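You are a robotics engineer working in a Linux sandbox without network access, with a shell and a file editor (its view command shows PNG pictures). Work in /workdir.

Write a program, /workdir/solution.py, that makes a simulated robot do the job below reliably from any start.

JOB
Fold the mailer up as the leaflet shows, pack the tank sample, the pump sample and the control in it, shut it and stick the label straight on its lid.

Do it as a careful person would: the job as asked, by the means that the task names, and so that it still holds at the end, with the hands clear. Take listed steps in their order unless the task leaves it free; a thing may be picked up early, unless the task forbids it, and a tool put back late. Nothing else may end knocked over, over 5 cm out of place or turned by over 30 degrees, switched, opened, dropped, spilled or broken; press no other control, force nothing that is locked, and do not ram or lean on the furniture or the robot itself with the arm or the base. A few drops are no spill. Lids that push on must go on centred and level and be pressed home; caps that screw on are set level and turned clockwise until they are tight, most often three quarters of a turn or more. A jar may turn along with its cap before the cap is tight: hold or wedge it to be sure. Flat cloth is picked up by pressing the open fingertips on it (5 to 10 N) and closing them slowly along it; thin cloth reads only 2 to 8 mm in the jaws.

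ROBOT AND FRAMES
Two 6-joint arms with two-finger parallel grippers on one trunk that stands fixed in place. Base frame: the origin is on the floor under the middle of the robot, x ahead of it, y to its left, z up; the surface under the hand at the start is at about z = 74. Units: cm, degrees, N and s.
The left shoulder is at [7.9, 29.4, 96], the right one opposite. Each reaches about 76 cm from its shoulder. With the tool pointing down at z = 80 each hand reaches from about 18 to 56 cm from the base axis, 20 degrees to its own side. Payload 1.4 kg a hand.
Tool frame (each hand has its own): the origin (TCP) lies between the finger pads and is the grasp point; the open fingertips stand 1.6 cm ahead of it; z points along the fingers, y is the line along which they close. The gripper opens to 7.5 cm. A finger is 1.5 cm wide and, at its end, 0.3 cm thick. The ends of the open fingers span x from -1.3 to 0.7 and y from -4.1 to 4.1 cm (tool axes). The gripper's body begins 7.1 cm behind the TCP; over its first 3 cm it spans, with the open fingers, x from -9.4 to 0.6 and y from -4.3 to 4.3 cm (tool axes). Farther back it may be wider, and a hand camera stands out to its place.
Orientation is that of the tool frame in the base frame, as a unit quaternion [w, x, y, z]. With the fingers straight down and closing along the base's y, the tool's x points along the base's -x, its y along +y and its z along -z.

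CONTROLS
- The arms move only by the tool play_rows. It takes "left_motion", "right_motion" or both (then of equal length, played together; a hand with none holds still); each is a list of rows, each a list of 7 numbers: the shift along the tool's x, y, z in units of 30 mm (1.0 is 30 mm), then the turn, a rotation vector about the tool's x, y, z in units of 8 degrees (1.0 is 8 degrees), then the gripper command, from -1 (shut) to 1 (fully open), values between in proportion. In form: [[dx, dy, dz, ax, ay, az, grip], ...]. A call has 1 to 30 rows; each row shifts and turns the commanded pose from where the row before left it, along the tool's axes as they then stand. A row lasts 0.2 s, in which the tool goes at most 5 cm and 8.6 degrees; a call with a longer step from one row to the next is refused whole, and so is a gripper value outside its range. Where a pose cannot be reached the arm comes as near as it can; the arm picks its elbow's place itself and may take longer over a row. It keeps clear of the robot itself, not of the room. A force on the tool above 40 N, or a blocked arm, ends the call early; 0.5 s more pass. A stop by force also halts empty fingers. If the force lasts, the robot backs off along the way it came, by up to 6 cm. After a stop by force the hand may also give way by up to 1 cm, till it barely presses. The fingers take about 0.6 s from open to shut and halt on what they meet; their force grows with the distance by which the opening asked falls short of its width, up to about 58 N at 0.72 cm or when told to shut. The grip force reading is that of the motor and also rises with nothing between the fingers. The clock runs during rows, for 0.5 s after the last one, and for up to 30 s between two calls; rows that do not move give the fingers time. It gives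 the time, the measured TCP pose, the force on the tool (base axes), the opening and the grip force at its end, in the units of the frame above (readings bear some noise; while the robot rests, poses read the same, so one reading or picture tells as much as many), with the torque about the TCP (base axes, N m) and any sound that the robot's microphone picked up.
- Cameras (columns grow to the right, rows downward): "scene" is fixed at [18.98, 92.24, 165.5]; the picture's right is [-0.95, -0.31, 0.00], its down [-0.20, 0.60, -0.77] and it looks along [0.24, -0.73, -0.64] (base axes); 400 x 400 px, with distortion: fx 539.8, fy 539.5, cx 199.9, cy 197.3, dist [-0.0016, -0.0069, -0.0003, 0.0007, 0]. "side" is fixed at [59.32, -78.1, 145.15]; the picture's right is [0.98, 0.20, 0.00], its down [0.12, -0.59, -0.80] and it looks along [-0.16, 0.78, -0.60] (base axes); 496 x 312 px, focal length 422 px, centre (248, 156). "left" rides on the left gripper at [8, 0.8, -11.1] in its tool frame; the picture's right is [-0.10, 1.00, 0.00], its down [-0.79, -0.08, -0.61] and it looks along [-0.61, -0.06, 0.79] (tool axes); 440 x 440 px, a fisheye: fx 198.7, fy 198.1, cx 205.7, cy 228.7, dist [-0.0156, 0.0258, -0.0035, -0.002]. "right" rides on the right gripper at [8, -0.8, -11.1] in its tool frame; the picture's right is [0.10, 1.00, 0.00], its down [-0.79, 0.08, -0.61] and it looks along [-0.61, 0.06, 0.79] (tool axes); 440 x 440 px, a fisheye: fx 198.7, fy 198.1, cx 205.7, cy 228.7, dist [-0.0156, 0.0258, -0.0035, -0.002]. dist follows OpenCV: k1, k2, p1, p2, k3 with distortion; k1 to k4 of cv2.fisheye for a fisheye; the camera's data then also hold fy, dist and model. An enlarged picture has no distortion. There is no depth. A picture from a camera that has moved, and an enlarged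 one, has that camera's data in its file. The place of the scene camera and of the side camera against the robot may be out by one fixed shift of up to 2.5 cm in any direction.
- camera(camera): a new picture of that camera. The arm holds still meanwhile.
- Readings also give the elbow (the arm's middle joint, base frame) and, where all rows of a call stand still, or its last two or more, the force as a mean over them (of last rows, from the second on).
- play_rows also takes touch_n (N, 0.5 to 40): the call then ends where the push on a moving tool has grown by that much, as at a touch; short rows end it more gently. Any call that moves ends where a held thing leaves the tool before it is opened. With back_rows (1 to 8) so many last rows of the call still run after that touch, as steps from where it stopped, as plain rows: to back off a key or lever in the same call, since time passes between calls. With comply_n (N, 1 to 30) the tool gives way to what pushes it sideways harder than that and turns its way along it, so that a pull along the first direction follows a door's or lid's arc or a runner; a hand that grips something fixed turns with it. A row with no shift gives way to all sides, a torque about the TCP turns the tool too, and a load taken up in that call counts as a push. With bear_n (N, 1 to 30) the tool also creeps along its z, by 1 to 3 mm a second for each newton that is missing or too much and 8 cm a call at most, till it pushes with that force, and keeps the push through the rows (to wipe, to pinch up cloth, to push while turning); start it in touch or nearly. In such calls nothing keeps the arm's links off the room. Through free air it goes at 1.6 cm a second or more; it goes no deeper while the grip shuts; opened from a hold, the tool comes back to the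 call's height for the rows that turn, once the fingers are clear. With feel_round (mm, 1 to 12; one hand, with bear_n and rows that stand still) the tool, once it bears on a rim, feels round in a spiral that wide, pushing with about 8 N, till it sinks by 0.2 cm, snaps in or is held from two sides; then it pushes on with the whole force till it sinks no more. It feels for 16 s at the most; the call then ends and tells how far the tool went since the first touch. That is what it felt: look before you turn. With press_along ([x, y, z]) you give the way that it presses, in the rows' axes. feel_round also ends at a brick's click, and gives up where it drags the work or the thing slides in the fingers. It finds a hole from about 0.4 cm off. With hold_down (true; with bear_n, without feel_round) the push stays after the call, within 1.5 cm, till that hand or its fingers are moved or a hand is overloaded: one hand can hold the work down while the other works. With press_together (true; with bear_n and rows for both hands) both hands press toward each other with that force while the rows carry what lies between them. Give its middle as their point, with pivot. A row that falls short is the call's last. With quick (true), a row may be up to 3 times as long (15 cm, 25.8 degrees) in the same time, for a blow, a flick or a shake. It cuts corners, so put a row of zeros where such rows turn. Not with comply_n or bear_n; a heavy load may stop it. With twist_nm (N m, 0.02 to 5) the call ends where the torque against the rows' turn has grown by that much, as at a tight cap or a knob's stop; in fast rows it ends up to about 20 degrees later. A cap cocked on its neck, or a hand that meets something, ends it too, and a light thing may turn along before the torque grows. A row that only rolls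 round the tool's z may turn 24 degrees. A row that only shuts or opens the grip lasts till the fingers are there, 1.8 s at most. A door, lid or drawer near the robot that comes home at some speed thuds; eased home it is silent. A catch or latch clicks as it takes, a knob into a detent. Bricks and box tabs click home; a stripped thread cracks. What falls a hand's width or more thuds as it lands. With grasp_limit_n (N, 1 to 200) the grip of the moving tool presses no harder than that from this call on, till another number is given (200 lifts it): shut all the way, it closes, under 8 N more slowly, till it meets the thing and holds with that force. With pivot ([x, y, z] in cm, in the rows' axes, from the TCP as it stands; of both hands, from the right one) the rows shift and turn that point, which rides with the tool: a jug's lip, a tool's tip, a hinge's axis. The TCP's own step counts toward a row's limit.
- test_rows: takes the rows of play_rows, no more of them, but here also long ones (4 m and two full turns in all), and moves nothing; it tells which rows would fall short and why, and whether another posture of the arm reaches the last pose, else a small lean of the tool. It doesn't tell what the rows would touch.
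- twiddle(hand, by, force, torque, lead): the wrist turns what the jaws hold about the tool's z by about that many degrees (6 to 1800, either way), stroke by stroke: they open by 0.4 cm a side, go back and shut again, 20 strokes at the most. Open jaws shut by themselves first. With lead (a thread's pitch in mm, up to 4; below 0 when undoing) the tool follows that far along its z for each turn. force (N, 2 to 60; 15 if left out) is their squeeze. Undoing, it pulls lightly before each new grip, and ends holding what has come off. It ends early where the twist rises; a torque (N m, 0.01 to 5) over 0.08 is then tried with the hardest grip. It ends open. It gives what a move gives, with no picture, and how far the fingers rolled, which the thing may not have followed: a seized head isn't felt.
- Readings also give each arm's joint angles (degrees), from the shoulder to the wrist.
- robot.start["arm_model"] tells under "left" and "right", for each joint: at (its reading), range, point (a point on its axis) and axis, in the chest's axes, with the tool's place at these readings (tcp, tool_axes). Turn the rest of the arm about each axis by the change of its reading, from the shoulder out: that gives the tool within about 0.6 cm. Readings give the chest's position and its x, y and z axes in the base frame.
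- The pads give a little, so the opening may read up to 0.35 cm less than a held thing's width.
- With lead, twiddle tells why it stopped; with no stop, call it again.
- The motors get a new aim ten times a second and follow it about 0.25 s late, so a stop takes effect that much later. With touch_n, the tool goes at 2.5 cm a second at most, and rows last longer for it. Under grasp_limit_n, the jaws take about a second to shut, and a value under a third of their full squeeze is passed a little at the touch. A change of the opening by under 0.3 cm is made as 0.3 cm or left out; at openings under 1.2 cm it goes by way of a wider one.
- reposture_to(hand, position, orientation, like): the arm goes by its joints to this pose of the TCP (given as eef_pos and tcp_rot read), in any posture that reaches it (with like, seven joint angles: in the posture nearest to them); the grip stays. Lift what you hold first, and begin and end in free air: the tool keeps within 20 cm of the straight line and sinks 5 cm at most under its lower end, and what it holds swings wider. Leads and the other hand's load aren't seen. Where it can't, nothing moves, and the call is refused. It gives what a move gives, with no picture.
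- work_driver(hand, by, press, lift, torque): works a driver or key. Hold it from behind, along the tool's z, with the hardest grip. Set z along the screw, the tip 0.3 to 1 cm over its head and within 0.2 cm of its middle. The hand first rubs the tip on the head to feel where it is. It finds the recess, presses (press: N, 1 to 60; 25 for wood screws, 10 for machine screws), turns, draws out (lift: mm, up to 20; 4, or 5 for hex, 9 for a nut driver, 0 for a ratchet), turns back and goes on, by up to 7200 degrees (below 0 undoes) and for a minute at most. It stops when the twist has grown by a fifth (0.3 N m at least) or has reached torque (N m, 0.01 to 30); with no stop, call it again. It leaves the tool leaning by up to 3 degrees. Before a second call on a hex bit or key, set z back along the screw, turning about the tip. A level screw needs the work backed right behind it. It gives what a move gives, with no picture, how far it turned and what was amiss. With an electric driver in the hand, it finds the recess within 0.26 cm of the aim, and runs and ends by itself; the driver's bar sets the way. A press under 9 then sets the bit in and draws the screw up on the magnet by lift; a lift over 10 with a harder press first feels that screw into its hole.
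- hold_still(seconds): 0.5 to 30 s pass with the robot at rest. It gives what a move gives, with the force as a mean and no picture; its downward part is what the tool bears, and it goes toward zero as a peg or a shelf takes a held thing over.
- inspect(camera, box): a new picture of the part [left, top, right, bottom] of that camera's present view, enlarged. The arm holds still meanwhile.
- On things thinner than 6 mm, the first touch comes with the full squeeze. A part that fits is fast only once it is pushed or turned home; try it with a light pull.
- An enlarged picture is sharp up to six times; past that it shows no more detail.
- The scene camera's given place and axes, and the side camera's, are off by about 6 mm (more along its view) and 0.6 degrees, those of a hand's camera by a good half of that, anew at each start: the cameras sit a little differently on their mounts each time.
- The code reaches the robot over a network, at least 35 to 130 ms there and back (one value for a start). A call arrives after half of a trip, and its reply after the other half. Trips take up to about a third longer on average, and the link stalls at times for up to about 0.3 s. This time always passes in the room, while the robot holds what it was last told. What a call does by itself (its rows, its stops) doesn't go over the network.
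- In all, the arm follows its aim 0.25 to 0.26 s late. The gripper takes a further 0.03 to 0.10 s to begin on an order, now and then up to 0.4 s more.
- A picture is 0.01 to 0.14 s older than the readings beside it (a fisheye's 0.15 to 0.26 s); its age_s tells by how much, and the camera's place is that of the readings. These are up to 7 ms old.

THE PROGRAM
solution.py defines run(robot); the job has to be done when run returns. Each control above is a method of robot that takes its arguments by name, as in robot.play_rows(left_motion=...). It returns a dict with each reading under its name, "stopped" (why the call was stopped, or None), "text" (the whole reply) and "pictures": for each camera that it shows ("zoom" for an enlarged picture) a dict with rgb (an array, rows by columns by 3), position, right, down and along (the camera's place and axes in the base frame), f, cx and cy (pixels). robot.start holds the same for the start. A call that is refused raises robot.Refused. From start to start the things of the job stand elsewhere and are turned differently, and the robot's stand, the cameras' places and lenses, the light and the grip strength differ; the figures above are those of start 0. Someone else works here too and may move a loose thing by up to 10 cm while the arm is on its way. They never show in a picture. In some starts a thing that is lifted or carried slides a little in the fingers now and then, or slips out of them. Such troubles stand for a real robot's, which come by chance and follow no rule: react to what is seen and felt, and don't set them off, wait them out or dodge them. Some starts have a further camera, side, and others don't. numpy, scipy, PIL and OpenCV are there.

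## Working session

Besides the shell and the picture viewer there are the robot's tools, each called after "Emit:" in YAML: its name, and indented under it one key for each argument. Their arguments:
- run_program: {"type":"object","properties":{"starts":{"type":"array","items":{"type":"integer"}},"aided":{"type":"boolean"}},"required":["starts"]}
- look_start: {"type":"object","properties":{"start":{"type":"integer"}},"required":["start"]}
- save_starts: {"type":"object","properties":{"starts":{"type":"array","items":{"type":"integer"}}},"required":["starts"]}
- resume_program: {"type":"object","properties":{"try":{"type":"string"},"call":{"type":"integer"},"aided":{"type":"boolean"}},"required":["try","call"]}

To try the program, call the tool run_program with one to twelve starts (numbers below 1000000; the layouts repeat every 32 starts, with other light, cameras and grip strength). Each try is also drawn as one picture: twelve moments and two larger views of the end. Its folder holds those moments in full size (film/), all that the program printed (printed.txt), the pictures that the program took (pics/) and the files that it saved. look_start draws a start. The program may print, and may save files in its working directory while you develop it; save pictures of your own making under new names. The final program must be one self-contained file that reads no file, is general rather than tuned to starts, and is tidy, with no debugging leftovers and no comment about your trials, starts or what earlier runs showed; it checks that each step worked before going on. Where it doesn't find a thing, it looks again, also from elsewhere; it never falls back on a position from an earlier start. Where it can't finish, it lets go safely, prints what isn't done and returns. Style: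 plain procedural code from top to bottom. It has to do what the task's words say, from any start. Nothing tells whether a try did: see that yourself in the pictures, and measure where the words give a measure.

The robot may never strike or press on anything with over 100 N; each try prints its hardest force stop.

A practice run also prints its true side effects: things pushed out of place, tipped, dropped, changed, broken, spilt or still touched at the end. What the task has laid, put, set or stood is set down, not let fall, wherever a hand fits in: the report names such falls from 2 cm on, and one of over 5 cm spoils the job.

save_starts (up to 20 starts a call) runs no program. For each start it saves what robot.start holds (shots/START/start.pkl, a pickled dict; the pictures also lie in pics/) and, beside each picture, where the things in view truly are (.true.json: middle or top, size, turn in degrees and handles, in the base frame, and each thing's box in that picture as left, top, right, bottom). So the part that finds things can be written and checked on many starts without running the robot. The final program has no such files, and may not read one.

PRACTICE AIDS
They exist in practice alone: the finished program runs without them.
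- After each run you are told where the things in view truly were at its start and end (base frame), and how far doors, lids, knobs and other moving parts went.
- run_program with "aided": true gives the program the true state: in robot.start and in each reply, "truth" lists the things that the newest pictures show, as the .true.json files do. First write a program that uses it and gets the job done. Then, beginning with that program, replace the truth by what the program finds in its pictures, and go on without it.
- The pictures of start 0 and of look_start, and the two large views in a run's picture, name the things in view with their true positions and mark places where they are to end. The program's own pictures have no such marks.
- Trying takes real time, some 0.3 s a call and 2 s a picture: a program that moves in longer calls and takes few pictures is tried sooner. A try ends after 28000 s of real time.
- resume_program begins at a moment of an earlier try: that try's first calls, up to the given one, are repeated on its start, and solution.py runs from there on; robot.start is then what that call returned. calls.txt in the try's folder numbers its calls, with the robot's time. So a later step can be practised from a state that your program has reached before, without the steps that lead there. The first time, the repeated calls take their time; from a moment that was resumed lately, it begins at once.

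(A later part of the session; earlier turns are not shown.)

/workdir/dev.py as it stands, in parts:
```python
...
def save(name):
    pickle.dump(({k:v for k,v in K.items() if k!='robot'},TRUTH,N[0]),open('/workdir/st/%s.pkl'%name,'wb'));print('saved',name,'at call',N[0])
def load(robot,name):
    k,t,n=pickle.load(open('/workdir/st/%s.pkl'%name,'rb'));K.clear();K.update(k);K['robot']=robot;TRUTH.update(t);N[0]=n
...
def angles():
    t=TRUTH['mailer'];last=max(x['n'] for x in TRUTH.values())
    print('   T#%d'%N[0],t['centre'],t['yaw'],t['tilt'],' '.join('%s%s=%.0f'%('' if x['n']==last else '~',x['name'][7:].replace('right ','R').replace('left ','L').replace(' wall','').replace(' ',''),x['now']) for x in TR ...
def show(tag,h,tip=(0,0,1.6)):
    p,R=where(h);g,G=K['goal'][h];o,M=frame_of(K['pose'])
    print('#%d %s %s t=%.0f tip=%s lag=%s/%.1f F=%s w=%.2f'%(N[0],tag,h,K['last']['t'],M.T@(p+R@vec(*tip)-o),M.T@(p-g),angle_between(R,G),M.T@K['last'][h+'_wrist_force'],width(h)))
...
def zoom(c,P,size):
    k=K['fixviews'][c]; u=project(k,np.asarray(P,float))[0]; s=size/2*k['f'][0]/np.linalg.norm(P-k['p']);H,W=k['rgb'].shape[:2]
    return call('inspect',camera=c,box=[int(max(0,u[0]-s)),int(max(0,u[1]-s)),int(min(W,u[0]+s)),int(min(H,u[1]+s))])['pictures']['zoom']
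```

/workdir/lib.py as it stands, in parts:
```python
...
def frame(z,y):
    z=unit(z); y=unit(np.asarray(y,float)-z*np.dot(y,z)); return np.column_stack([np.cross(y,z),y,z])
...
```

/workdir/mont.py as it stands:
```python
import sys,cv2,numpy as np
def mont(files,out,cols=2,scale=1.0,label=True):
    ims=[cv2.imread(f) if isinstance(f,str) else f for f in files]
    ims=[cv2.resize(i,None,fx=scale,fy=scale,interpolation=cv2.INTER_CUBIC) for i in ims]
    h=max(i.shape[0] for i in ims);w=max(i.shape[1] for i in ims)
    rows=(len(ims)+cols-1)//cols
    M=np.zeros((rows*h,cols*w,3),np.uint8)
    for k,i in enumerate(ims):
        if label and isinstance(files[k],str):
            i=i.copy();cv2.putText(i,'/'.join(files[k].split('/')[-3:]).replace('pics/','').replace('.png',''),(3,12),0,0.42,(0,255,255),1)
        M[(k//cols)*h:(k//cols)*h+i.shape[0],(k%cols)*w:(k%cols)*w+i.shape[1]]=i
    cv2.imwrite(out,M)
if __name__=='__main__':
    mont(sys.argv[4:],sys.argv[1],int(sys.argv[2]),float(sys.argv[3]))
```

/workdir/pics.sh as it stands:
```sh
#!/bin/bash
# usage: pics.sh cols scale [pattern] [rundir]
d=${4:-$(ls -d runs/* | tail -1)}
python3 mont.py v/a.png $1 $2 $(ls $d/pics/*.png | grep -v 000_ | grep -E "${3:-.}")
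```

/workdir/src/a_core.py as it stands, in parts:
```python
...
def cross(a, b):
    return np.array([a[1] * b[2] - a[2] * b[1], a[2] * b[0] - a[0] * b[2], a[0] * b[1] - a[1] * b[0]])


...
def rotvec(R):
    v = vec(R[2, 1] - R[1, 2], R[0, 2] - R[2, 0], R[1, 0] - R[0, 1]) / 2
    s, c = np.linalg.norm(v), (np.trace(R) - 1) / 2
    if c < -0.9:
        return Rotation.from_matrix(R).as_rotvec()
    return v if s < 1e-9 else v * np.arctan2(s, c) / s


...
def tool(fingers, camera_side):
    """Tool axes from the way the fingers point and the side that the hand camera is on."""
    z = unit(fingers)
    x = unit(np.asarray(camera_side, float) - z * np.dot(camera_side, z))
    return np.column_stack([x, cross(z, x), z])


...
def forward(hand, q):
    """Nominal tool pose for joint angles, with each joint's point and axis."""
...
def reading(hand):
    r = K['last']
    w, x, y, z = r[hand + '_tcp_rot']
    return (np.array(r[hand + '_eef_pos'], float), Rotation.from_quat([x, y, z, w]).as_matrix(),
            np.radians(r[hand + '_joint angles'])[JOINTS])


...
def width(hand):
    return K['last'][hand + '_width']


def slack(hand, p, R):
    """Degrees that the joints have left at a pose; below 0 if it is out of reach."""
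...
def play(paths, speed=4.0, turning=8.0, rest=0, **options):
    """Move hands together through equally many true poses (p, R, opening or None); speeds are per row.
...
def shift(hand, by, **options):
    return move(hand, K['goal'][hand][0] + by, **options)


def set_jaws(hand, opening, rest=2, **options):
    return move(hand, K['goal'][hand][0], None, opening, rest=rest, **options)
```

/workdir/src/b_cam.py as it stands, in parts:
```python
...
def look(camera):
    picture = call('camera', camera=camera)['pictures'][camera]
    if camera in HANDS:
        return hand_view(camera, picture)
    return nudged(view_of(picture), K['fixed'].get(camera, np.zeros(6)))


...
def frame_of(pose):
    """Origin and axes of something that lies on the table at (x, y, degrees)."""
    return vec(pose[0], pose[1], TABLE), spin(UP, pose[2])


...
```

Emit:
run_program:
  starts: [0,29]
  aided: true

```text
start 0: the program ran to its end; ended at 41 s after 29 calls; force stops 0; side effects: none; picture: runs/013_start0/film.png
truly, at the start (base frame, cm): mailer middle [38.9, -0.7, 74.1], turned -102.0 degrees; tank sample middle [42.1, 31.8, 75.7], turned -121.0 degrees; mailer inside top [39.3, -0.8, 74.3], turned -102.0 degrees; pump sample middle [55.2, 18.7, 75.7], turned -37.0 degrees; control middle [60.1, 28.1, 75.7], turned -14.0 degrees; label middle [55.5, -27.8, 81.5], turned -85.0 degrees; mailer left inner wall middle [42.7, 17.0, 74.1], turned to -0.0 degrees (shut 90.0, open 0.0); mailer left wall top middle [42.0, 13.9, 74.1], turned to -0.0 degrees (shut 90.0, open 0.0); mailer left front ear middle [33.4, 11.4, 74.1], turned to -0.0 degrees (shut 90.0, open 0.0); mailer left outer wall middle [41.3, 10.8, 74.1], turned to -0.0 degrees (shut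 90.0, open 0.0); mailer left back ear middle [48.9, 8.1, 74.1], turned to 0.0 degrees (shut 90.0, open 0.0); mailer front wall middle [31.0, 1.0, 74.1], turned to 0.0 degrees (shut 90.0, open 0.0); mailer left lid wing middle [56.6, 5.5, 74.1], turned to 0.0 degrees (shut 90.0, open 0.0); mailer back wall middle [46.8, -2.4, 74.1], turned to -0.0 degrees (shut 90.0, open 0.0); mailer lid middle [54.5, -4.1, 74.1], turned to -0.0 degrees (shut 90.0, open 0.0); white lead middle [38.4, 49.0, 74.2]
truly, at the end (base frame, cm): mailer middle [38.9, -0.7, 74.1], turned -102.0 degrees; tank sample middle [42.1, 31.8, 75.7], turned -121.0 degrees; mailer inside top [39.3, -0.8, 74.3], turned -102.0 degrees; pump sample middle [55.2, 18.7, 75.7], turned -37.0 degrees; control middle [60.1, 28.1, 75.7], turned -14.0 degrees; label middle [55.5, -27.8, 81.5], turned -85.0 degrees; white lead middle [38.4, 49.0, 74.2]; mailer right inner wall middle [35.1, -18.5, 74.1], turned to -0.0 degrees (shut 90.0, open 0.0); red lead middle [38.4, 61.0, 74.2]; white plug middle [50.4, 46.8, 74.6], turned -90.0 degrees; mailer right wall top middle [35.8, -15.4, 74.1], turned to -0.0 degrees (shut 90.0, open 0.0); white plug middle [50.4, 51.2, 74.6], turned -90.0 degrees; mailer left inner wall middle [42.7, 17.0, 74.1], turned to -0.0 degrees (shut 90.0, open 0.0); mailer right outer wall middle [36.4, -12.2, 74.1], turned to -0.0 degrees (shut 90.0, open 0.0); mailer left front ear middle [33.4, 11.4, 74.1], turned to -0.0 degrees (shut 90.0, open 0.0); mailer right front ear middle [28.9, -9.6, 74.1], turned to -0.0 degrees (shut 90.0, open 0.0)
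truly, parts that move: mailer left inner wall turns from 90 (shut) to 0 (open) degrees: -0 at the start, -0 to -0 on the way, -0 at the end; mailer left wall top turns from 90 (shut) to 0 (open) degrees: -0 at the start, -0 to -0 on the way, -0 at the end; mailer left front ear turns from 90 (shut) to 0 (open) degrees: -0 at the start, -0 to -0 on the way, -0 at the end; mailer left outer wall turns from 90 (shut) to 0 (open) degrees: -0 at the start, -0 to -0 on the way, -0 at the end; mailer left back ear turns from 90 (shut) to 0 (open) degrees: 0 at the start, 0 to 0 on the way, 0 at the end; mailer front wall turns from 90 (shut) to 0 (open) degrees: 0 at the start, 0 to 0 on the way, 0 at the end; mailer left lid wing turns from 90 (shut) to 0 (open) degrees: 0 at the start, 0 to 0 on the way, 0 at the end; mailer back wall turns from 90 (shut) to 0 (open) degrees: -0 at the start, -0 to -0 on the way, -0 at the end
[  39.5   -1.5 -100. ] 1.0755674 [  38.9   -0.7 -102. ]
#13 sv left t=17 tip=[-1.81 -0.13 10.1 ] lag=[ 0.01 -0.07 -0.31]/0.7 F=[ 0.18  0.55 -1.1 ] w=7.49
[  38.66   -1.07 -102.7 ] [  38.9   -0.7 -102. ] [0.91 0.99 0.63 1.4  2.19 0.97] [0.06 0.13 0.07] [ 0.   -0.03 -0.07 -0.62 -1.84 -1.96] [ 0.   -0.   -0.25]
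#26 sv right t=37 tip=[ 2.89  0.94 10.34] lag=[-0.03 -0.06 -0.13]/0.6 F=[-0.59  1.3   0.3 ] w=7.49
[  38.74   -0.67 -102.26] [  38.9   -0.7 -102. ] [0.91 0.97 0.64 1.4  2.21 0.93 1.04 1.16 0.87 1.27 0.85 0.91] [0.03 0.11 0.18] [-0.39 -0.34  0.1   0.67 -0.89  4.71] [ 0.12 -0.17 -0.31]
scene 131 [-0.58  1.45  0.34] [-0.01  0.29 -0.06]
side 221 [-1.05  0.4   0.29] [0.38 0.34 0.01]
saved cal389 at call 29

start 29: the program ran to its end; ended at 43 s after 29 calls; force stops 0; side effects: none; picture: runs/013_start29/film.png
truly, at the start (base frame, cm): mailer middle [39.6, -6.9, 74.1], turned -90.0 degrees; tank sample middle [58.1, 24.5, 75.7], turned -67.0 degrees; mailer inside top [40.0, -6.9, 74.3], turned -90.0 degrees; pump sample middle [47.1, 17.0, 75.7], turned -46.0 degrees; control middle [58.3, 9.7, 75.7], turned 124.0 degrees; label middle [48.1, -35.8, 81.5], turned -74.0 degrees; mailer right outer wall middle [39.6, -18.6, 74.1], turned to -0.0 degrees (shut 90.0, open 0.0); mailer right front ear middle [31.7, -17.6, 74.1], turned to -0.0 degrees (shut 90.0, open 0.0); mailer right wall top middle [39.6, -21.9, 74.1], turned to -0.0 degrees (shut 90.0, open 0.0); red lead middle [38.4, 56.0, 74.2]; mailer right inner wall middle [39.6, -25.0, 74.1], turned to -0.0 degrees (shut 90.0, open 0.0); white lead middle [38.4, 44.0, 74.2]; mailer front wall middle [31.6, -6.9, 74.1], turned to 0.0 degrees (shut 90.0, open 0.0); mailer right back ear middle [47.5, -17.6, 74.1], turned to 0.0 degrees (shut 90.0, open 0.0); mailer back wall middle [47.7, -6.9, 74.1], turned to -0.0 degrees (shut 90.0, open 0.0); red plug middle [50.4, 53.8, 74.6], turned -90.0 degrees
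truly, at the end (base frame, cm): mailer middle [39.6, -6.9, 74.1], turned -90.0 degrees; tank sample middle [58.1, 24.5, 75.7], turned -67.0 degrees; mailer inside top [40.0, -6.9, 74.3], turned -90.0 degrees; pump sample middle [47.1, 17.0, 75.7], turned -46.0 degrees; control middle [58.3, 9.7, 75.7], turned 124.0 degrees; label middle [48.1, -35.8, 81.5], turned -74.0 degrees; white lead middle [38.4, 44.0, 74.2]; mailer right inner wall middle [39.6, -25.0, 74.1], turned to -0.0 degrees (shut 90.0, open 0.0); red lead middle [38.4, 56.0, 74.2]; mailer right wall top middle [39.6, -21.9, 74.1], turned to -0.0 degrees (shut 90.0, open 0.0); mailer right front ear middle [31.7, -17.6, 74.1], turned to -0.0 degrees (shut 90.0, open 0.0); label feeder middle [52.3, -34.6, 77.7], turned -74.0 degrees; white plug middle [50.4, 41.8, 74.6], turned -90.0 degrees; mailer right outer wall middle [39.6, -18.6, 74.1], turned to -0.0 degrees (shut 90.0, open 0.0); white plug middle [50.4, 46.2, 74.6], turned -90.0 degrees; red plug middle [50.4, 53.8, 74.6], turned -90.0 degrees
truly, parts that move: mailer right outer wall turns from 90 (shut) to 0 (open) degrees: -0 at the start, -0 to -0 on the way, -0 at the end; mailer right front ear turns from 90 (shut) to 0 (open) degrees: -0 at the start, -0 to -0 on the way, -0 at the end; mailer right wall top turns from 90 (shut) to 0 (open) degrees: -0 at the start, -0 to -0 on the way, -0 at the end; mailer right inner wall turns from 90 (shut) to 0 (open) degrees: -0 at the start, -0 to -0 on the way, -0 at the end; mailer front wall turns from 90 (shut) to 0 (open) degrees: 0 at the start, 0 to 0 on the way, 0 at the end; mailer right back ear turns from 90 (shut) to 0 (open) degrees: 0 at the start, 0 to 0 on the way, 0 at the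 end; mailer back wall turns from 90 (shut) to 0 (open) degrees: -0 at the start, -0 to -0 on the way, -0 at the end; mailer left outer wall turns from 90 (shut) to 0 (open) degrees: -0 at the start, -0 to -0 on the way, -0 at the end
[ 40.   -8.5 -88. ] 1.035635 [ 39.6  -6.9 -90. ]
#13 sv left t=18 tip=[-2.33  0.39 10.14] lag=[-0.02 -0.09 -0.25]/0.4 F=[ 2.11  2.39 -0.3 ] w=7.49
[ 40.    -7.16 -89.85] [ 39.6  -6.9 -90. ] [1.55 0.64 1.83 2.2  1.83 1.36] [ 0.15  0.06 -0.12] [ 0.01 -0.2   0.06 -1.16  0.21  2.23] [-0.   -0.   -0.22]
#26 sv right t=39 tip=[ 2.28  0.35 10.27] lag=[-0.07 -0.09 -0.2 ]/0.7 F=[-0.4  1.6 -0.5] w=7.49
[ 38.7   -7.08 -90.17] [ 39.6  -6.9 -90. ] [1.53 0.69 1.81 2.19 1.83 1.37 1.3  0.81 0.88 1.53 1.47 1.48] [-0.24  0.12  0.29] [-0.02 -0.12  0.41  4.07 -0.16 -0.2 ] [ 1.09 -0.24 -0.3 ]
scene 185 [-1.13 -0.08  0.39] [ 0.53  0.25 -0.36]
side 222 [-1.94 -0.98  0.78] [ 0.39 -0.37 -0.27]
saved cal396 at call 29
```

```bash
cd /workdir && cat > src/d_mailer.py <<'E'


# ---------------------------------------------------------------- the mailer's frame

def place(x, y, z):
    """A point given in the mailer's frame."""
    origin, axes = frame_of(K['pose'])
    return origin + axes @ vec(x, y, z)


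def way(x, y, z):
    """A direction given in the mailer's frame."""
    return frame_of(K['pose'])[1] @ vec(x, y, z)


def tip_at(point, R, opening=SHUT, finger=0, depth=1.6):
    """The stop at which a fingertip (finger 1 or -1 by its side along the tool's y, 0 for the middle) is at a point."""
    return point - R @ vec(0, finger * opening / 2, depth), R, opening
E
cat > solution.py <<'E'
import sys; sys.path.insert(0,'/workdir')
from dev import *
def run(robot):
    load(robot,'cal396')
    RL=tool(way(sin(38),0,-cos(38)),way(-1,0,0))
    al=25;w=3.0
    RR=tool(way(0,sin(al),-cos(al)),way(1,0,0))
    f=-1 if RR[:,1]@way(0,1,0)>0 else 1
    print(slack('left',*tip_at(place(-6,1,0),RL)[:2]),slack('right',*tip_at(place(5,-11,0),RR)[:2]))
    play({'left':[tip_at(place(-6,1,6),RL)],'right':[tip_at(place(5,-12,6),RR,w,f)]},rest=1)
    show('a','left');show('a','right',(0,f*w/2,1.6))
    play({'left':[tip_at(place(-6,1,0.8),RL)],'right':[tip_at(place(5,-11.6,0.6),RR,w,f)]},speed=2,rest=1)
    show('a','left');show('a','right',(0,f*w/2,1.6))
    play({'left':[tip_at(place(-6,1,-1.0),RL)],'right':[tip_at(place(5,-11.6,-0.2),RR,w,f)]},speed=0.5,rest=1)
    show('a','left');show('a','right',(0,f*w/2,1.6));look('right');zoom('side',place(4,-8,2),22)
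    play({'right':[tip_at(place(5,-10.0,-0.1),RR,w,f)]},speed=0.4,rest=1)
    show('poke','right',(0,f*w/2,1.6));zoom('side',place(4,-8,2),22);angles()
    for a in (10,20,35,50,70):
        r=4.8
        play({'right':[tip_at(place(5,-5.15-r*cos(a),0.15+r*sin(a)),RR,w,f)]},speed=0.4,rest=1)
        show('arc%d'%a,'right',(0,f*w/2,1.6));zoom('side',place(4,-8,2),22);angles()
    save('poke')
E
echo
```

```text
(no output)
```

Emit:
resume_program:
  try: "013_start29"
  call: 29
  aided: true

```text
start 29: the program ran to its end; ended at 60 s after 17 calls; force stops 0; side effects: lab box is still touched; picture: runs/014_start29/film.png
truly, at the start (base frame, cm): mailer middle [39.6, -6.9, 74.1], turned -90.0 degrees; tank sample middle [58.1, 24.5, 75.7], turned -67.0 degrees; mailer inside top [40.0, -6.9, 74.3], turned -90.0 degrees; pump sample middle [47.1, 17.0, 75.7], turned -46.0 degrees; control middle [58.3, 9.7, 75.7], turned 124.0 degrees; label middle [48.1, -35.8, 81.5], turned -74.0 degrees; mailer right outer wall middle [39.6, -18.6, 74.1], turned to -0.0 degrees (shut 90.0, open 0.0); mailer right front ear middle [31.7, -17.6, 74.1], turned to -0.0 degrees (shut 90.0, open 0.0); mailer right wall top middle [39.6, -21.9, 74.1], turned to -0.0 degrees (shut 90.0, open 0.0); red lead middle [38.4, 56.0, 74.2]; mailer right inner wall middle [39.6, -25.0, 74.1], turned to -0.0 degrees (shut 90.0, open 0.0); white lead middle [38.4, 44.0, 74.2]; mailer front wall middle [31.6, -6.9, 74.1], turned to 0.0 degrees (shut 90.0, open 0.0); mailer right back ear middle [47.5, -17.6, 74.1], turned to 0.0 degrees (shut 90.0, open 0.0); mailer back wall middle [47.7, -6.9, 74.1], turned to -0.0 degrees (shut 90.0, open 0.0); red plug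 middle [50.4, 53.8, 74.6], turned -90.0 degrees
truly, at the end (base frame, cm): mailer middle [39.9, -7.3, 74.1], turned -90.0 degrees; tank sample middle [58.1, 24.5, 75.7], turned -67.0 degrees; mailer inside top [40.3, -7.3, 74.3], turned -90.0 degrees; pump sample middle [47.1, 17.0, 75.7], turned -46.0 degrees; control middle [58.3, 9.7, 75.7], turned 124.0 degrees; label middle [48.1, -35.8, 81.5], turned -74.0 degrees; mailer left outer wall middle [39.9, 4.5, 74.1], turned to 0.0 degrees (shut 90.0, open 0.0); mailer left back ear middle [47.8, 3.4, 74.2], turned to 0.0 degrees (shut 90.0, open 0.0); mailer front wall middle [31.9, -7.3, 74.2], turned to 0.0 degrees (shut 90.0, open 0.0); mailer left wall top middle [39.9, 7.7, 74.2], turned to -0.0 degrees (shut 90.0, open 0.0); mailer right front ear middle [32.0, -18.0, 74.2], turned to 0.0 degrees (shut 90.0, open 0.0); mailer left front ear middle [32.0, 3.5, 74.2], turned to 0.0 degrees (shut 90.0, open 0.0); mailer back wall middle [47.9, -7.3, 74.1], turned to 0.0 degrees (shut 90.0, open 0.0); mailer left inner wall middle [39.9, 10.8, 74.2], turned to -0.0 degrees (shut 90.0, open 0.0); mailer right outer wall middle [39.9, -19.0, 74.2], turned to 0.0 degrees (shut 90.0, open 0.0); mailer right wall top middle [39.9, -22.3, 74.2], turned to 0.0 degrees (shut 90.0, open 0.0)
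truly, parts that move: mailer right outer wall turns from 90 (shut) to 0 (open) degrees: -0 at the start, -0 to -0 on the way, 0 at the end; mailer right front ear turns from 90 (shut) to 0 (open) degrees: -0 at the start, -0 to -0 on the way, 0 at the end; mailer right wall top turns from 90 (shut) to 0 (open) degrees: -0 at the start, -0 to -0 on the way, 0 at the end; mailer right inner wall turns from 90 (shut) to 0 (open) degrees: -0 at the start, -0 to -0 on the way, -0 at the end; mailer front wall turns from 90 (shut) to 0 (open) degrees: 0 at the start, 0 to 0 on the way, 0 at the end; mailer right back ear turns from 90 (shut) to 0 (open) degrees: 0 at the start, 0 to 0 on the way, 0 at the end; mailer back wall turns from 90 (shut) to 0 (open) degrees: -0 at the start, -0 to -0 on the way, 0 at the end; mailer left outer wall turns from 90 (shut) to 0 (open) degrees: -0 at the start, -0 to -0 on the way, 0 at the end
48.54546221644104 21.563628816299328
#30 a left t=46 tip=[-6.46  0.8   6.28] lag=[-0.46 -0.2   0.28]/0.6 F=[-0.69 -2.4  -0.2 ] w=0.00
#30 a right t=46 tip=[  5.07 -12.08   5.88] lag=[ 0.08 -0.07 -0.13]/0.4 F=[-0.3 -0.1  0.6] w=3.00
#31 a left t=47 tip=[-6.29  1.14  1.11] lag=[-0.29  0.13  0.32]/0.4 F=[-0.3  0.5  0.1] w=0.00
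#31 a right t=47 tip=[  4.84 -11.57   0.54] lag=[-0.15  0.03 -0.06]/0.4 F=[-1.4 -0.   2.7] w=3.00
#32 a left t=49 tip=[-5.8   1.45  0.57] lag=[0.18 0.42 1.55]/1.3 F=[-3.39 -2.11  4.9 ] w=0.00
#32 a right t=49 tip=[  4.81 -11.58   0.2 ] lag=[-0.17  0.01  0.41]/0.6 F=[ 0.21 -2.5   6.2 ] w=3.00
#35 poke right t=51 tip=[  4.97 -11.44   0.2 ] lag=[-0.05 -1.35  0.27]/2.7 F=[ 2.12 -8.09 10.4 ] w=3.04
   T#36 [39.9, -7.3, 74.1] -90.0 0 
#37 arc10 right t=53 tip=[  5.36 -10.48   0.52] lag=[ 0.35 -0.55 -0.49]/1.5 F=[-0.6  0.6 -0.6] w=3.00
   T#38 [39.9, -7.3, 74.1] -90.0 0 
#39 arc20 right t=54 tip=[ 5.03 -9.95  1.44] lag=[ 0.03 -0.26 -0.36]/0.8 F=[ 0.1 -0.4 -0.3] w=3.00
   T#40 [39.9, -7.3, 74.1] -90.0 0 
#41 arc35 right t=56 tip=[ 5.02 -9.38  2.54] lag=[ 0.02 -0.28 -0.37]/0.6 F=[ 0.5 -0.7 -1.8] w=3.00
   T#42 [39.9, -7.3, 74.1] -90.0 0 
#43 arc50 right t=58 tip=[ 5.02 -8.51  3.43] lag=[ 0.01 -0.26 -0.4 ]/0.4 F=[-0.9 -1.1 -1.2] w=3.00
   T#44 [39.9, -7.3, 74.1] -90.0 0 
#45 arc70 right t=60 tip=[ 5.22 -7.03  4.43] lag=[ 0.22 -0.22 -0.24]/0.5 F=[ 0.8 -1.1 -1. ] w=3.00
   T#46 [39.9, -7.3, 74.1] -90.0 0 
saved poke at call 46
```

```bash
cd /workdir && ./pics.sh 4 0.8; ls runs/014_start29/pics | head -30
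```

```text
036_side.json
036_side.png
041_right.json
041_right.png
042_zoom.json
042_zoom.png
045_zoom.json
045_zoom.png
047_zoom.json
047_zoom.png
049_zoom.json
049_zoom.png
051_zoom.json
051_zoom.png
054_zoom.json
054_zoom.png
056_zoom.json
056_zoom.png
```

View /workdir/v/a.png

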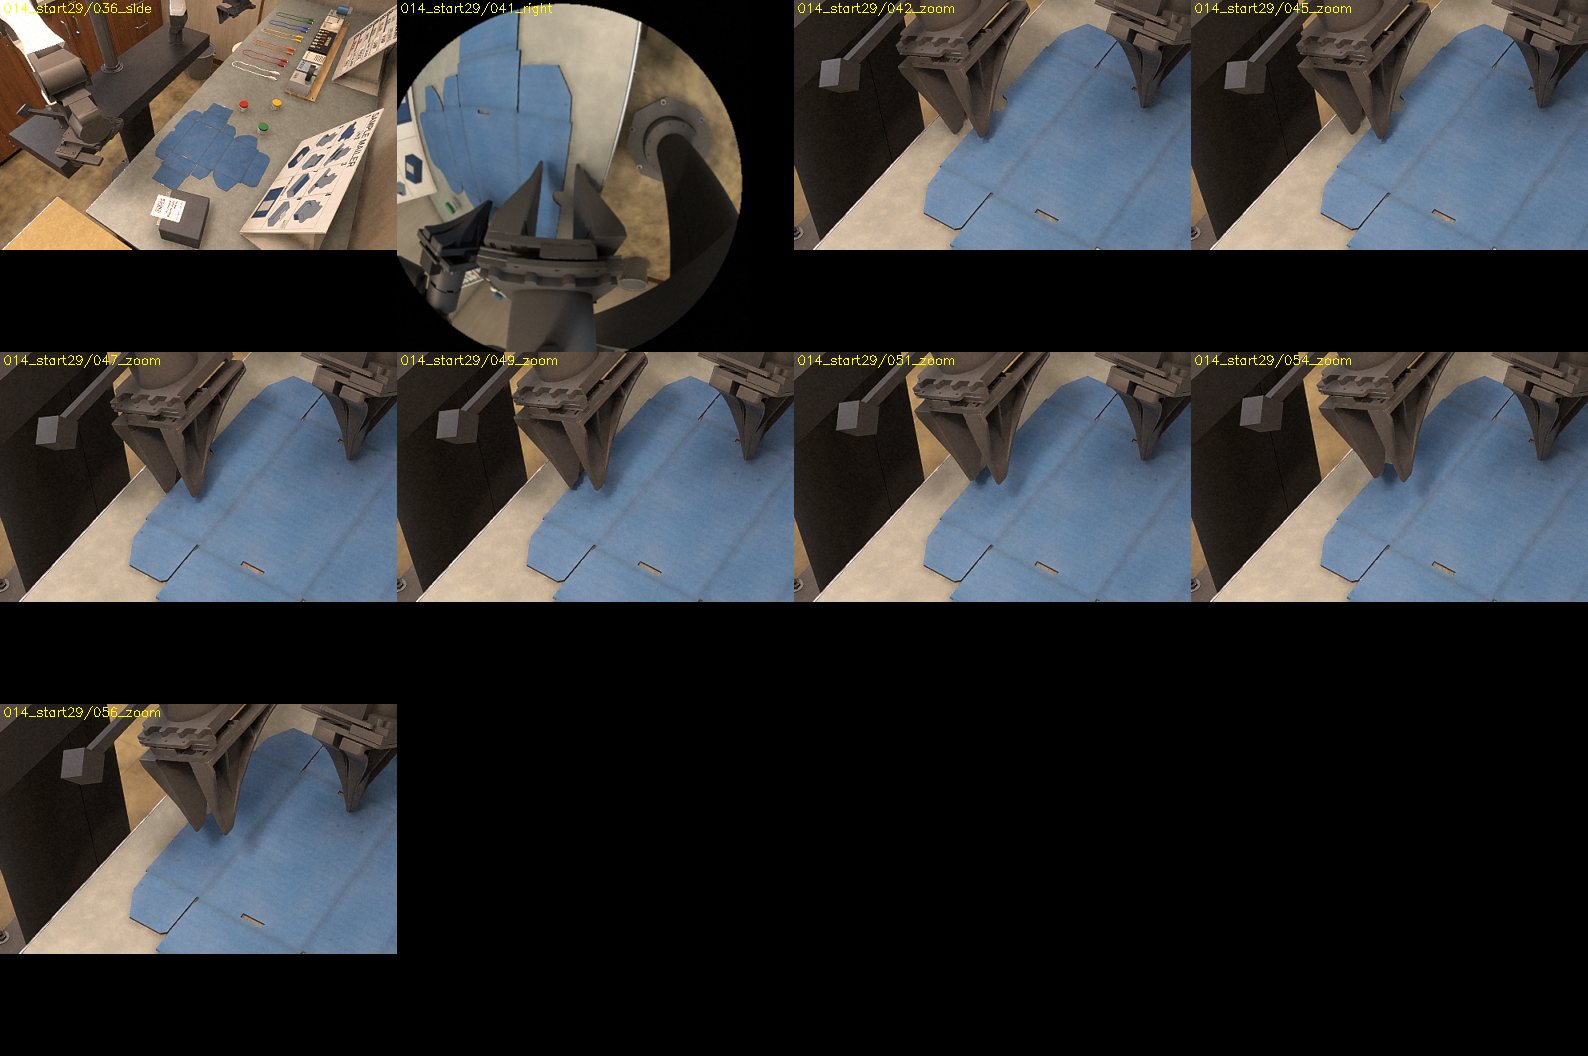

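```bash
cd /workdir && cat > solution.py <<'E'
import sys; sys.path.insert(0,'/workdir')
from dev import *
def run(robot):
    load(robot,'cal396')
    RL=tool(way(sin(38),0,-cos(38)),way(-1,0,0))
    al=25;w=3.0
    RR=tool(way(0,sin(al),-cos(al)),way(1,0,0))
    f=-1 if RR[:,1]@way(0,1,0)>0 else 1
    T=(0,f*w/2,1.6)
    play({'left':[tip_at(place(-6,1,6),RL),tip_at(place(-6,1,1),RL)],'right':[tip_at(place(5,-12,6),RR,w,f),tip_at(place(5,-11.6,1),RR,w,f)]},rest=1)
    play({'left':[tip_at(place(-6,1,-1.3),RL)],'right':[tip_at(place(5,-11.6,0.2),RR,w,f)]},speed=0.5,rest=1)
    show('a','left');show('a','right',T)
    for y in (-11,-10.5,-10,-9.5,-9):
        play({'right':[tip_at(place(5,y,0.25),RR,w,f)]},speed=0.4)
        show('poke','right',T)
    zoom('side',place(4,-8,2),22);angles()
    for a in (10,20,35,50,70):
        r=3.9
        play({'right':[tip_at(place(5,-5.15-r*cos(a),0.25+r*sin(a)),RR,w,f)]},speed=0.3)
        show('arc%d'%a,'right',T);zoom('side',place(4,-8,2),22);angles()
    save('poke')
E
echo
```

```text
(no output)
```

Emit:
resume_program:
  try: "013_start29"
  call: 29
  aided: true

```text
start 29: the program ran to its end; ended at 61 s after 18 calls; force stops 0; side effects: lab box is still touched; picture: runs/015_start29/film.png
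truly, at the start (base frame, cm): mailer middle [39.6, -6.9, 74.1], turned -90.0 degrees; tank sample middle [58.1, 24.5, 75.7], turned -67.0 degrees; mailer inside top [40.0, -6.9, 74.3], turned -90.0 degrees; pump sample middle [47.1, 17.0, 75.7], turned -46.0 degrees; control middle [58.3, 9.7, 75.7], turned 124.0 degrees; label middle [48.1, -35.8, 81.5], turned -74.0 degrees; mailer right outer wall middle [39.6, -18.6, 74.1], turned to -0.0 degrees (shut 90.0, open 0.0); mailer right front ear middle [31.7, -17.6, 74.1], turned to -0.0 degrees (shut 90.0, open 0.0); mailer right wall top middle [39.6, -21.9, 74.1], turned to -0.0 degrees (shut 90.0, open 0.0); red lead middle [38.4, 56.0, 74.2]; mailer right inner wall middle [39.6, -25.0, 74.1], turned to -0.0 degrees (shut 90.0, open 0.0); white lead middle [38.4, 44.0, 74.2]; mailer front wall middle [31.6, -6.9, 74.1], turned to 0.0 degrees (shut 90.0, open 0.0); mailer right back ear middle [47.5, -17.6, 74.1], turned to 0.0 degrees (shut 90.0, open 0.0); mailer back wall middle [47.7, -6.9, 74.1], turned to -0.0 degrees (shut 90.0, open 0.0); red plug middle [50.4, 53.8, 74.6], turned -90.0 degrees
truly, at the end (base frame, cm): mailer middle [40.6, -7.6, 74.1], turned -87.0 degrees; tank sample middle [58.1, 24.5, 75.7], turned -67.0 degrees; mailer inside top [41.0, -7.6, 74.3], turned -87.0 degrees; pump sample middle [47.1, 17.0, 75.7], turned -46.0 degrees; control middle [58.3, 9.7, 75.7], turned 124.0 degrees; label middle [48.1, -35.8, 81.5], turned -74.0 degrees; mailer left outer wall middle [39.9, 4.1, 74.1], turned to 0.0 degrees (shut 90.0, open 0.0); mailer front wall middle [32.6, -8.1, 74.2], turned to 0.0 degrees (shut 90.0, open 0.0); mailer left back ear middle [47.9, 3.6, 74.2], turned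 to 0.0 degrees (shut 90.0, open 0.0); mailer left wall top middle [39.8, 7.3, 74.2], turned to -0.0 degrees (shut 90.0, open 0.0); mailer right front ear middle [33.4, -18.8, 74.2], turned to 0.0 degrees (shut 90.0, open 0.0); mailer back wall middle [48.7, -7.1, 74.1], turned to 0.0 degrees (shut 90.0, open 0.0); mailer left front ear middle [32.1, 2.6, 74.2], turned to 0.0 degrees (shut 90.0, open 0.0); mailer left inner wall middle [39.6, 10.5, 74.2], turned to -0.0 degrees (shut 90.0, open 0.0); mailer right outer wall middle [41.3, -19.3, 74.2], turned to 0.0 degrees (shut 90.0, open 0.0); mailer right wall top middle [41.5, -22.6, 74.2], turned to -0.0 degrees (shut 90.0, open 0.0)
truly, parts that move: mailer right outer wall turns from 90 (shut) to 0 (open) degrees: -0 at the start, -0 to -0 on the way, 0 at the end; mailer right front ear turns from 90 (shut) to 0 (open) degrees: -0 at the start, -0 to -0 on the way, 0 at the end; mailer right wall top turns from 90 (shut) to 0 (open) degrees: -0 at the start, -0 to -0 on the way, -0 at the end; mailer right inner wall turns from 90 (shut) to 0 (open) degrees: -0 at the start, -0 to -0 on the way, -0 at the end; mailer front wall turns from 90 (shut) to 0 (open) degrees: 0 at the start, 0 to 0 on the way, 0 at the end; mailer right back ear turns from 90 (shut) to 0 (open) degrees: 0 at the start, 0 to 0 on the way, 0 at the end; mailer back wall turns from 90 (shut) to 0 (open) degrees: -0 at the start, -0 to -0 on the way, 0 at the end; mailer left outer wall turns from 90 (shut) to 0 (open) degrees: -0 at the start, -0 to -0 on the way, 0 at the end
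#31 a left t=48 tip=[-5.57  1.69  0.59] lag=[0.39 0.66 1.86]/1.9 F=[-2.29 -2.01  5.6 ] w=0.00
#31 a right t=48 tip=[  4.83 -11.6    0.26] lag=[-0.15 -0.    0.06]/0.4 F=[-0.8  0.5  1.2] w=3.00
#32 poke right t=49 tip=[  4.99 -11.05   0.32] lag=[ 0.   -0.05  0.07]/0.2 F=[ 1.  -1.6  0.8] w=3.00
#33 poke right t=50 tip=[  5.05 -10.65   0.29] lag=[ 0.06 -0.15  0.04]/0.2 F=[ 1.81 -2.89 -1.8 ] w=3.00
#34 poke right t=51 tip=[  5.11 -10.35   0.23] lag=[ 0.11 -0.34 -0.03]/0.4 F=[ 3.81 -3.49  3.2 ] w=3.04
#35 poke right t=52 tip=[  5.24 -10.     0.24] lag=[ 0.23 -0.47 -0.01]/0.7 F=[ 1.61 -2.9   1.2 ] w=3.04
#36 poke right t=53 tip=[ 5.45 -9.6   0.26] lag=[ 0.43 -0.57 -0.01]/1.1 F=[ 3.42 -5.59  7.  ] w=3.04
   T#37 [40.6, -7.6, 74.1] -87.0 0 
#38 arc10 right t=55 tip=[ 5.41 -9.53  0.51] lag=[ 0.39 -0.5  -0.43]/1.1 F=[ 0.8 -0.8 -1.1] w=3.00
   T#39 [40.6, -7.6, 74.1] -87.0 0 
#40 arc20 right t=56 tip=[ 5.05 -9.06  1.3 ] lag=[ 0.05 -0.22 -0.29]/0.5 F=[-3.4   0.19 -3.5 ] w=3.00
   T#41 [40.6, -7.6, 74.1] -87.0 0 
#42 arc35 right t=58 tip=[ 5.15 -8.62  2.25] lag=[ 0.14 -0.26 -0.24]/0.3 F=[ 0.4  0.9 -1.4] w=3.00
   T#43 [40.6, -7.6, 74.1] -87.0 0 
#44 arc50 right t=59 tip=[ 5.21 -7.92  2.95] lag=[ 0.21 -0.25 -0.29]/0.4 F=[ 0.5  0.1 -2.7] w=3.00
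   T#45 [40.6, -7.6, 74.1] -87.0 0 
#46 arc70 right t=61 tip=[ 5.19 -6.68  3.71] lag=[ 0.19 -0.21 -0.21]/0.3 F=[ 0.1 -0.6 -1.2] w=3.00
   T#47 [40.6, -7.6, 74.1] -87.0 0 
saved poke at call 47
```

```bash
cd /workdir && cat >> dev.py <<'E'
_play=play
def play(paths,**o):
    ok=_play(paths,**o)
    if ok:
        with open('lag.txt','a') as f:
            for h in paths:
                p,R,q=reading(h);a,A,_=K['command'][h];t,_,P,X=forward(h,q)
                J=np.vstack([np.cross(X,t-P).T/100,X.T])
                dq=np.linalg.solve(J,np.r_[(p-a)/100,rotvec(R@A.T)]);tau=J.T@np.r_[K['last'][h+'_wrist_force'],K['last'][h+'_moment']]
                f.write(' '.join('%.4f'%v for v in [SIDE[h],*q,*dq,*tau])+'\n')
    return ok
E
cat > solution.py <<'E'
import sys; sys.path.insert(0,'/workdir')
from dev import *
def run(robot):
    load(robot,'cal396')
    RL=tool(way(sin(20),-0.2,-cos(20)),way(-1,0,0))
    al=25;w=3.0
    RR=tool(way(0,sin(al),-cos(al)),way(1,0,0))
    f=-1 if RR[:,1]@way(0,1,0)>0 else 1
    T=(0,f*w/2,1.6);X=2.5
    play({'left':[tip_at(place(X,3,6),RL),tip_at(place(X,3,1),RL)],'right':[tip_at(place(X,-12,6),RR,w,f),tip_at(place(X,-11.6,1),RR,w,f)]},rest=1)
    play({'left':[tip_at(place(X-0.3,2.3,-2.5),RL)],'right':[tip_at(place(X,-11.6,0.2),RR,w,f)]},speed=0.5,rest=1)
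    show('a','left');show('a','right',T)
    for y in (-10.5,-9.5,-9):
        play({'right':[tip_at(place(X,y,0.25),RR,w,f)]},speed=0.4)
        show('poke','right',T)
    zoom('side',place(4,-8,2),22);angles()
    for a in (6,12,20,35,50,70):
        r=3.9
        play({'right':[tip_at(place(X,-5.15-r*cos(a),0.25+r*sin(a)),RR,w,f)]},speed=0.3)
        show('arc%d'%a,'right',T);zoom('side',place(4,-8,2),22);angles()
    save('poke')
E
echo
```

```text
(no output)
```

Emit:
resume_program:
  try: "013_start29"
  call: 29
  aided: true

```text
start 29: the program ran to its end; ended at 61 s after 18 calls; force stops 0; side effects: lab box is still touched; picture: runs/016_start29/film.png
truly, at the start (base frame, cm): mailer middle [39.6, -6.9, 74.1], turned -90.0 degrees; tank sample middle [58.1, 24.5, 75.7], turned -67.0 degrees; mailer inside top [40.0, -6.9, 74.3], turned -90.0 degrees; pump sample middle [47.1, 17.0, 75.7], turned -46.0 degrees; control middle [58.3, 9.7, 75.7], turned 124.0 degrees; label middle [48.1, -35.8, 81.5], turned -74.0 degrees; mailer right outer wall middle [39.6, -18.6, 74.1], turned to -0.0 degrees (shut 90.0, open 0.0); mailer right front ear middle [31.7, -17.6, 74.1], turned to -0.0 degrees (shut 90.0, open 0.0); mailer right wall top middle [39.6, -21.9, 74.1], turned to -0.0 degrees (shut 90.0, open 0.0); red lead middle [38.4, 56.0, 74.2]; mailer right inner wall middle [39.6, -25.0, 74.1], turned to -0.0 degrees (shut 90.0, open 0.0); white lead middle [38.4, 44.0, 74.2]; mailer front wall middle [31.6, -6.9, 74.1], turned to 0.0 degrees (shut 90.0, open 0.0); mailer right back ear middle [47.5, -17.6, 74.1], turned to 0.0 degrees (shut 90.0, open 0.0); mailer back wall middle [47.7, -6.9, 74.1], turned to -0.0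 degrees (shut 90.0, open 0.0); red plug middle [50.4, 53.8, 74.6], turned -90.0 degrees
truly, at the end (base frame, cm): mailer middle [39.8, -6.9, 74.1], turned -90.0 degrees; tank sample middle [58.1, 24.5, 75.7], turned -67.0 degrees; mailer inside top [40.2, -6.9, 74.3], turned -90.0 degrees; pump sample middle [47.1, 17.0, 75.7], turned -46.0 degrees; control middle [58.3, 9.7, 75.7], turned 124.0 degrees; label middle [48.1, -35.8, 81.5], turned -74.0 degrees; mailer front wall middle [31.7, -6.9, 74.1], turned to -0.0 degrees (shut 90.0, open 0.0); mailer back wall middle [47.8, -6.9, 74.2], turned to 0.0 degrees (shut 90.0, open 0.0); mailer right front ear middle [31.8, -17.7, 74.2], turned to 0.0 degrees (shut 90.0, open 0.0); mailer right outer wall middle [39.7, -18.7, 74.1], turned to 0.0 degrees (shut 90.0, open 0.0); mailer right back ear middle [47.7, -17.7, 74.2], turned to 0.0 degrees (shut 90.0, open 0.0); mailer left back ear middle [47.7, 3.8, 74.2], turned to 0.0 degrees (shut 90.0, open 0.0); mailer left outer wall middle [39.8, 4.8, 74.1], turned to 0.0 degrees (shut 90.0, open 0.0); mailer lid middle [55.7, -6.9, 74.2], turned to -0.0 degrees (shut 90.0, open 0.0); mailer left front ear middle [31.8, 3.8, 74.2], turned to 0.0 degrees (shut 90.0, open 0.0); mailer right wall top middle [39.7, -21.9, 74.2], turned to -0.0 degrees (shut 90.0, open 0.0)
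truly, parts that move: mailer right outer wall turns from 90 (shut) to 0 (open) degrees: -0 at the start, -0 to -0 on the way, 0 at the end; mailer right front ear turns from 90 (shut) to 0 (open) degrees: -0 at the start, -0 to -0 on the way, 0 at the end; mailer right wall top turns from 90 (shut) to 0 (open) degrees: -0 at the start, -0 to -0 on the way, -0 at the end; mailer right inner wall turns from 90 (shut) to 0 (open) degrees: -0 at the start, -0 to -0 on the way, -0 at the end; mailer front wall turns from 90 (shut) to 0 (open) degrees: 0 at the start, -0.1 to 0 on the way, -0 at the end; mailer right back ear turns from 90 (shut) to 0 (open) degrees: 0 at the start, 0 to 0 on the way, 0 at the end; mailer back wall turns from 90 (shut) to 0 (open) degrees: -0 at the start, -0 to -0 on the way, 0 at the end; mailer left back ear turns from 90 (shut) to 0 (open) degrees: 0 at the start, 0 to 0 on the way, 0 at the end
   ! 30 left hand out of reach, approached as far as the arm can: row 14 (row 14: the arm can't take that pose from this posture; short by 3.0 cm and 4.0 degrees)
   ! 31 left hand out of reach, approached as far as the arm can: row 16 (row 16: the arm can't take that pose from this posture; short by 0.6 cm and 0.0 degrees)
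#31 a left t=50 tip=[1.35 2.1  0.53] lag=[0. 0. 0.]/0.0 F=[ 0.3  1.3 -0.7] w=0.00
#31 a right t=50 tip=[  2.18 -11.48   1.73] lag=[0. 0. 0.]/0.0 F=[-0.9  0.5  1.1] w=3.00
#32 poke right t=52 tip=[  2.65 -10.69   0.47] lag=[ 0.13 -0.2   0.23]/0.4 F=[ 0.91 -2.2   2.4 ] w=3.04
#33 poke right t=53 tip=[  2.74 -10.55   0.45] lag=[ 0.21 -0.99  0.19]/1.7 F=[ 2.12 -5.19  5.  ] w=3.04
#34 poke right t=54 tip=[  2.79 -10.21   0.47] lag=[ 0.26 -1.14  0.19]/2.2 F=[ 1.62 -5.7   6.7 ] w=3.04
   T#35 [39.8, -6.9, 74.2] -90.0 0 
#36 arc6 right t=55 tip=[ 2.85 -9.4   0.76] lag=[ 0.33 -0.35  0.09]/0.9 F=[ 0.6 -0.4  1.4] w=3.00
   T#37 [39.8, -6.9, 74.1] -90.0 0 
#38 arc12 right t=56 tip=[ 2.68 -9.2   0.85] lag=[ 0.17 -0.22 -0.22]/0.7 F=[ 0.6 -0.3 -1.3] w=3.00
   T#39 [39.8, -6.9, 74.1] -90.0 0 
#40 arc20 right t=58 tip=[ 2.71 -9.09  1.05] lag=[ 0.2  -0.25 -0.54]/0.7 F=[-1.  -0.4 -1.6] w=3.00
   T#41 [39.8, -6.9, 74.1] -90.0 0 
#42 arc35 right t=59 tip=[ 2.7  -9.09  1.05] lag=[ 0.19 -0.72 -1.45]/0.7 F=[ 0.5 -0.7 -0.5] w=3.00
   T#43 [39.8, -6.9, 74.1] -90.0 0 
   ! 44 right hand out of reach, approached as far as the arm can: row 1 (row 1: the arm would meet the other arm; short by 0.3 cm and 0.0 degrees)
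#44 arc50 right t=60 tip=[ 2.7  -9.08  1.05] lag=[0. 0. 0.]/0.0 F=[ 0.3 -0.5 -1.1] w=3.00
   T#45 [39.8, -6.9, 74.1] -90.0 0 
   ! 46 right hand out of reach, approached as far as the arm can: row 3 (row 3: the arm would meet the other arm; short by 0.3 cm and 0.0 degrees)
#46 arc70 right t=61 tip=[ 2.7  -9.08  1.06] lag=[0. 0. 0.]/0.0 F=[-1.6 -0.  -1.7] w=3.00
   T#47 [39.8, -6.9, 74.1] -90.0 0 
saved poke at call 47
```

```bash
cd /workdir && cat > solution.py <<'E'
import sys; sys.path.insert(0,'/workdir')
from dev import *
def run(robot):
    load(robot,'cal396')
    h='right';X=3.5
    def RR(al): return tool(way(0,sin(al),-cos(al)),way(1,0,0))
    f=1 if RR(0)[:,1]@way(0,1,0)>0 else -1   # inner finger
    def sh(t):
        w=width(h);show(t+' in',h,(0,f*w/2,1.6));show(t+' out',h,(0,-f*w/2,1.6))
    yi=-3.9;w=7.5
    play({h:[tip_at(place(X,yi,6),RR(2.5),w,f),tip_at(place(X,yi,1),RR(2.5),w,f)]},rest=1);sh('hover')
    play({h:[tip_at(place(X,yi,-1.0),RR(2.5),w,f)]},speed=0.5,rest=1);sh('press');look(h)
    set_jaws(h,0.0,rest=6,grasp_limit_n=3);sh('squeeze');print(K['last'][h+'_gripper_force']);zoom('side',place(4,-8,2),22);angles()
    w=width(h);p,R=K['goal'][h];piv=p+R@vec(0,f*w/2,1.6)
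    for a in (5,10,20,30,45):
        R=RR(2.5-a);o=piv-R@vec(0,f*w/2,1.6)
        play({h:[(o,R,None)]},turning=2.5)
        sh('arc%d'%a);zoom('side',place(4,-8,2),22);angles()
    set_jaws(h,7.5,grasp_limit_n=200);shift(h,vec(0,0,6));zoom('side',place(4,-8,2),22);angles()
    save('poke')
E
echo
```

```text
(no output)
```

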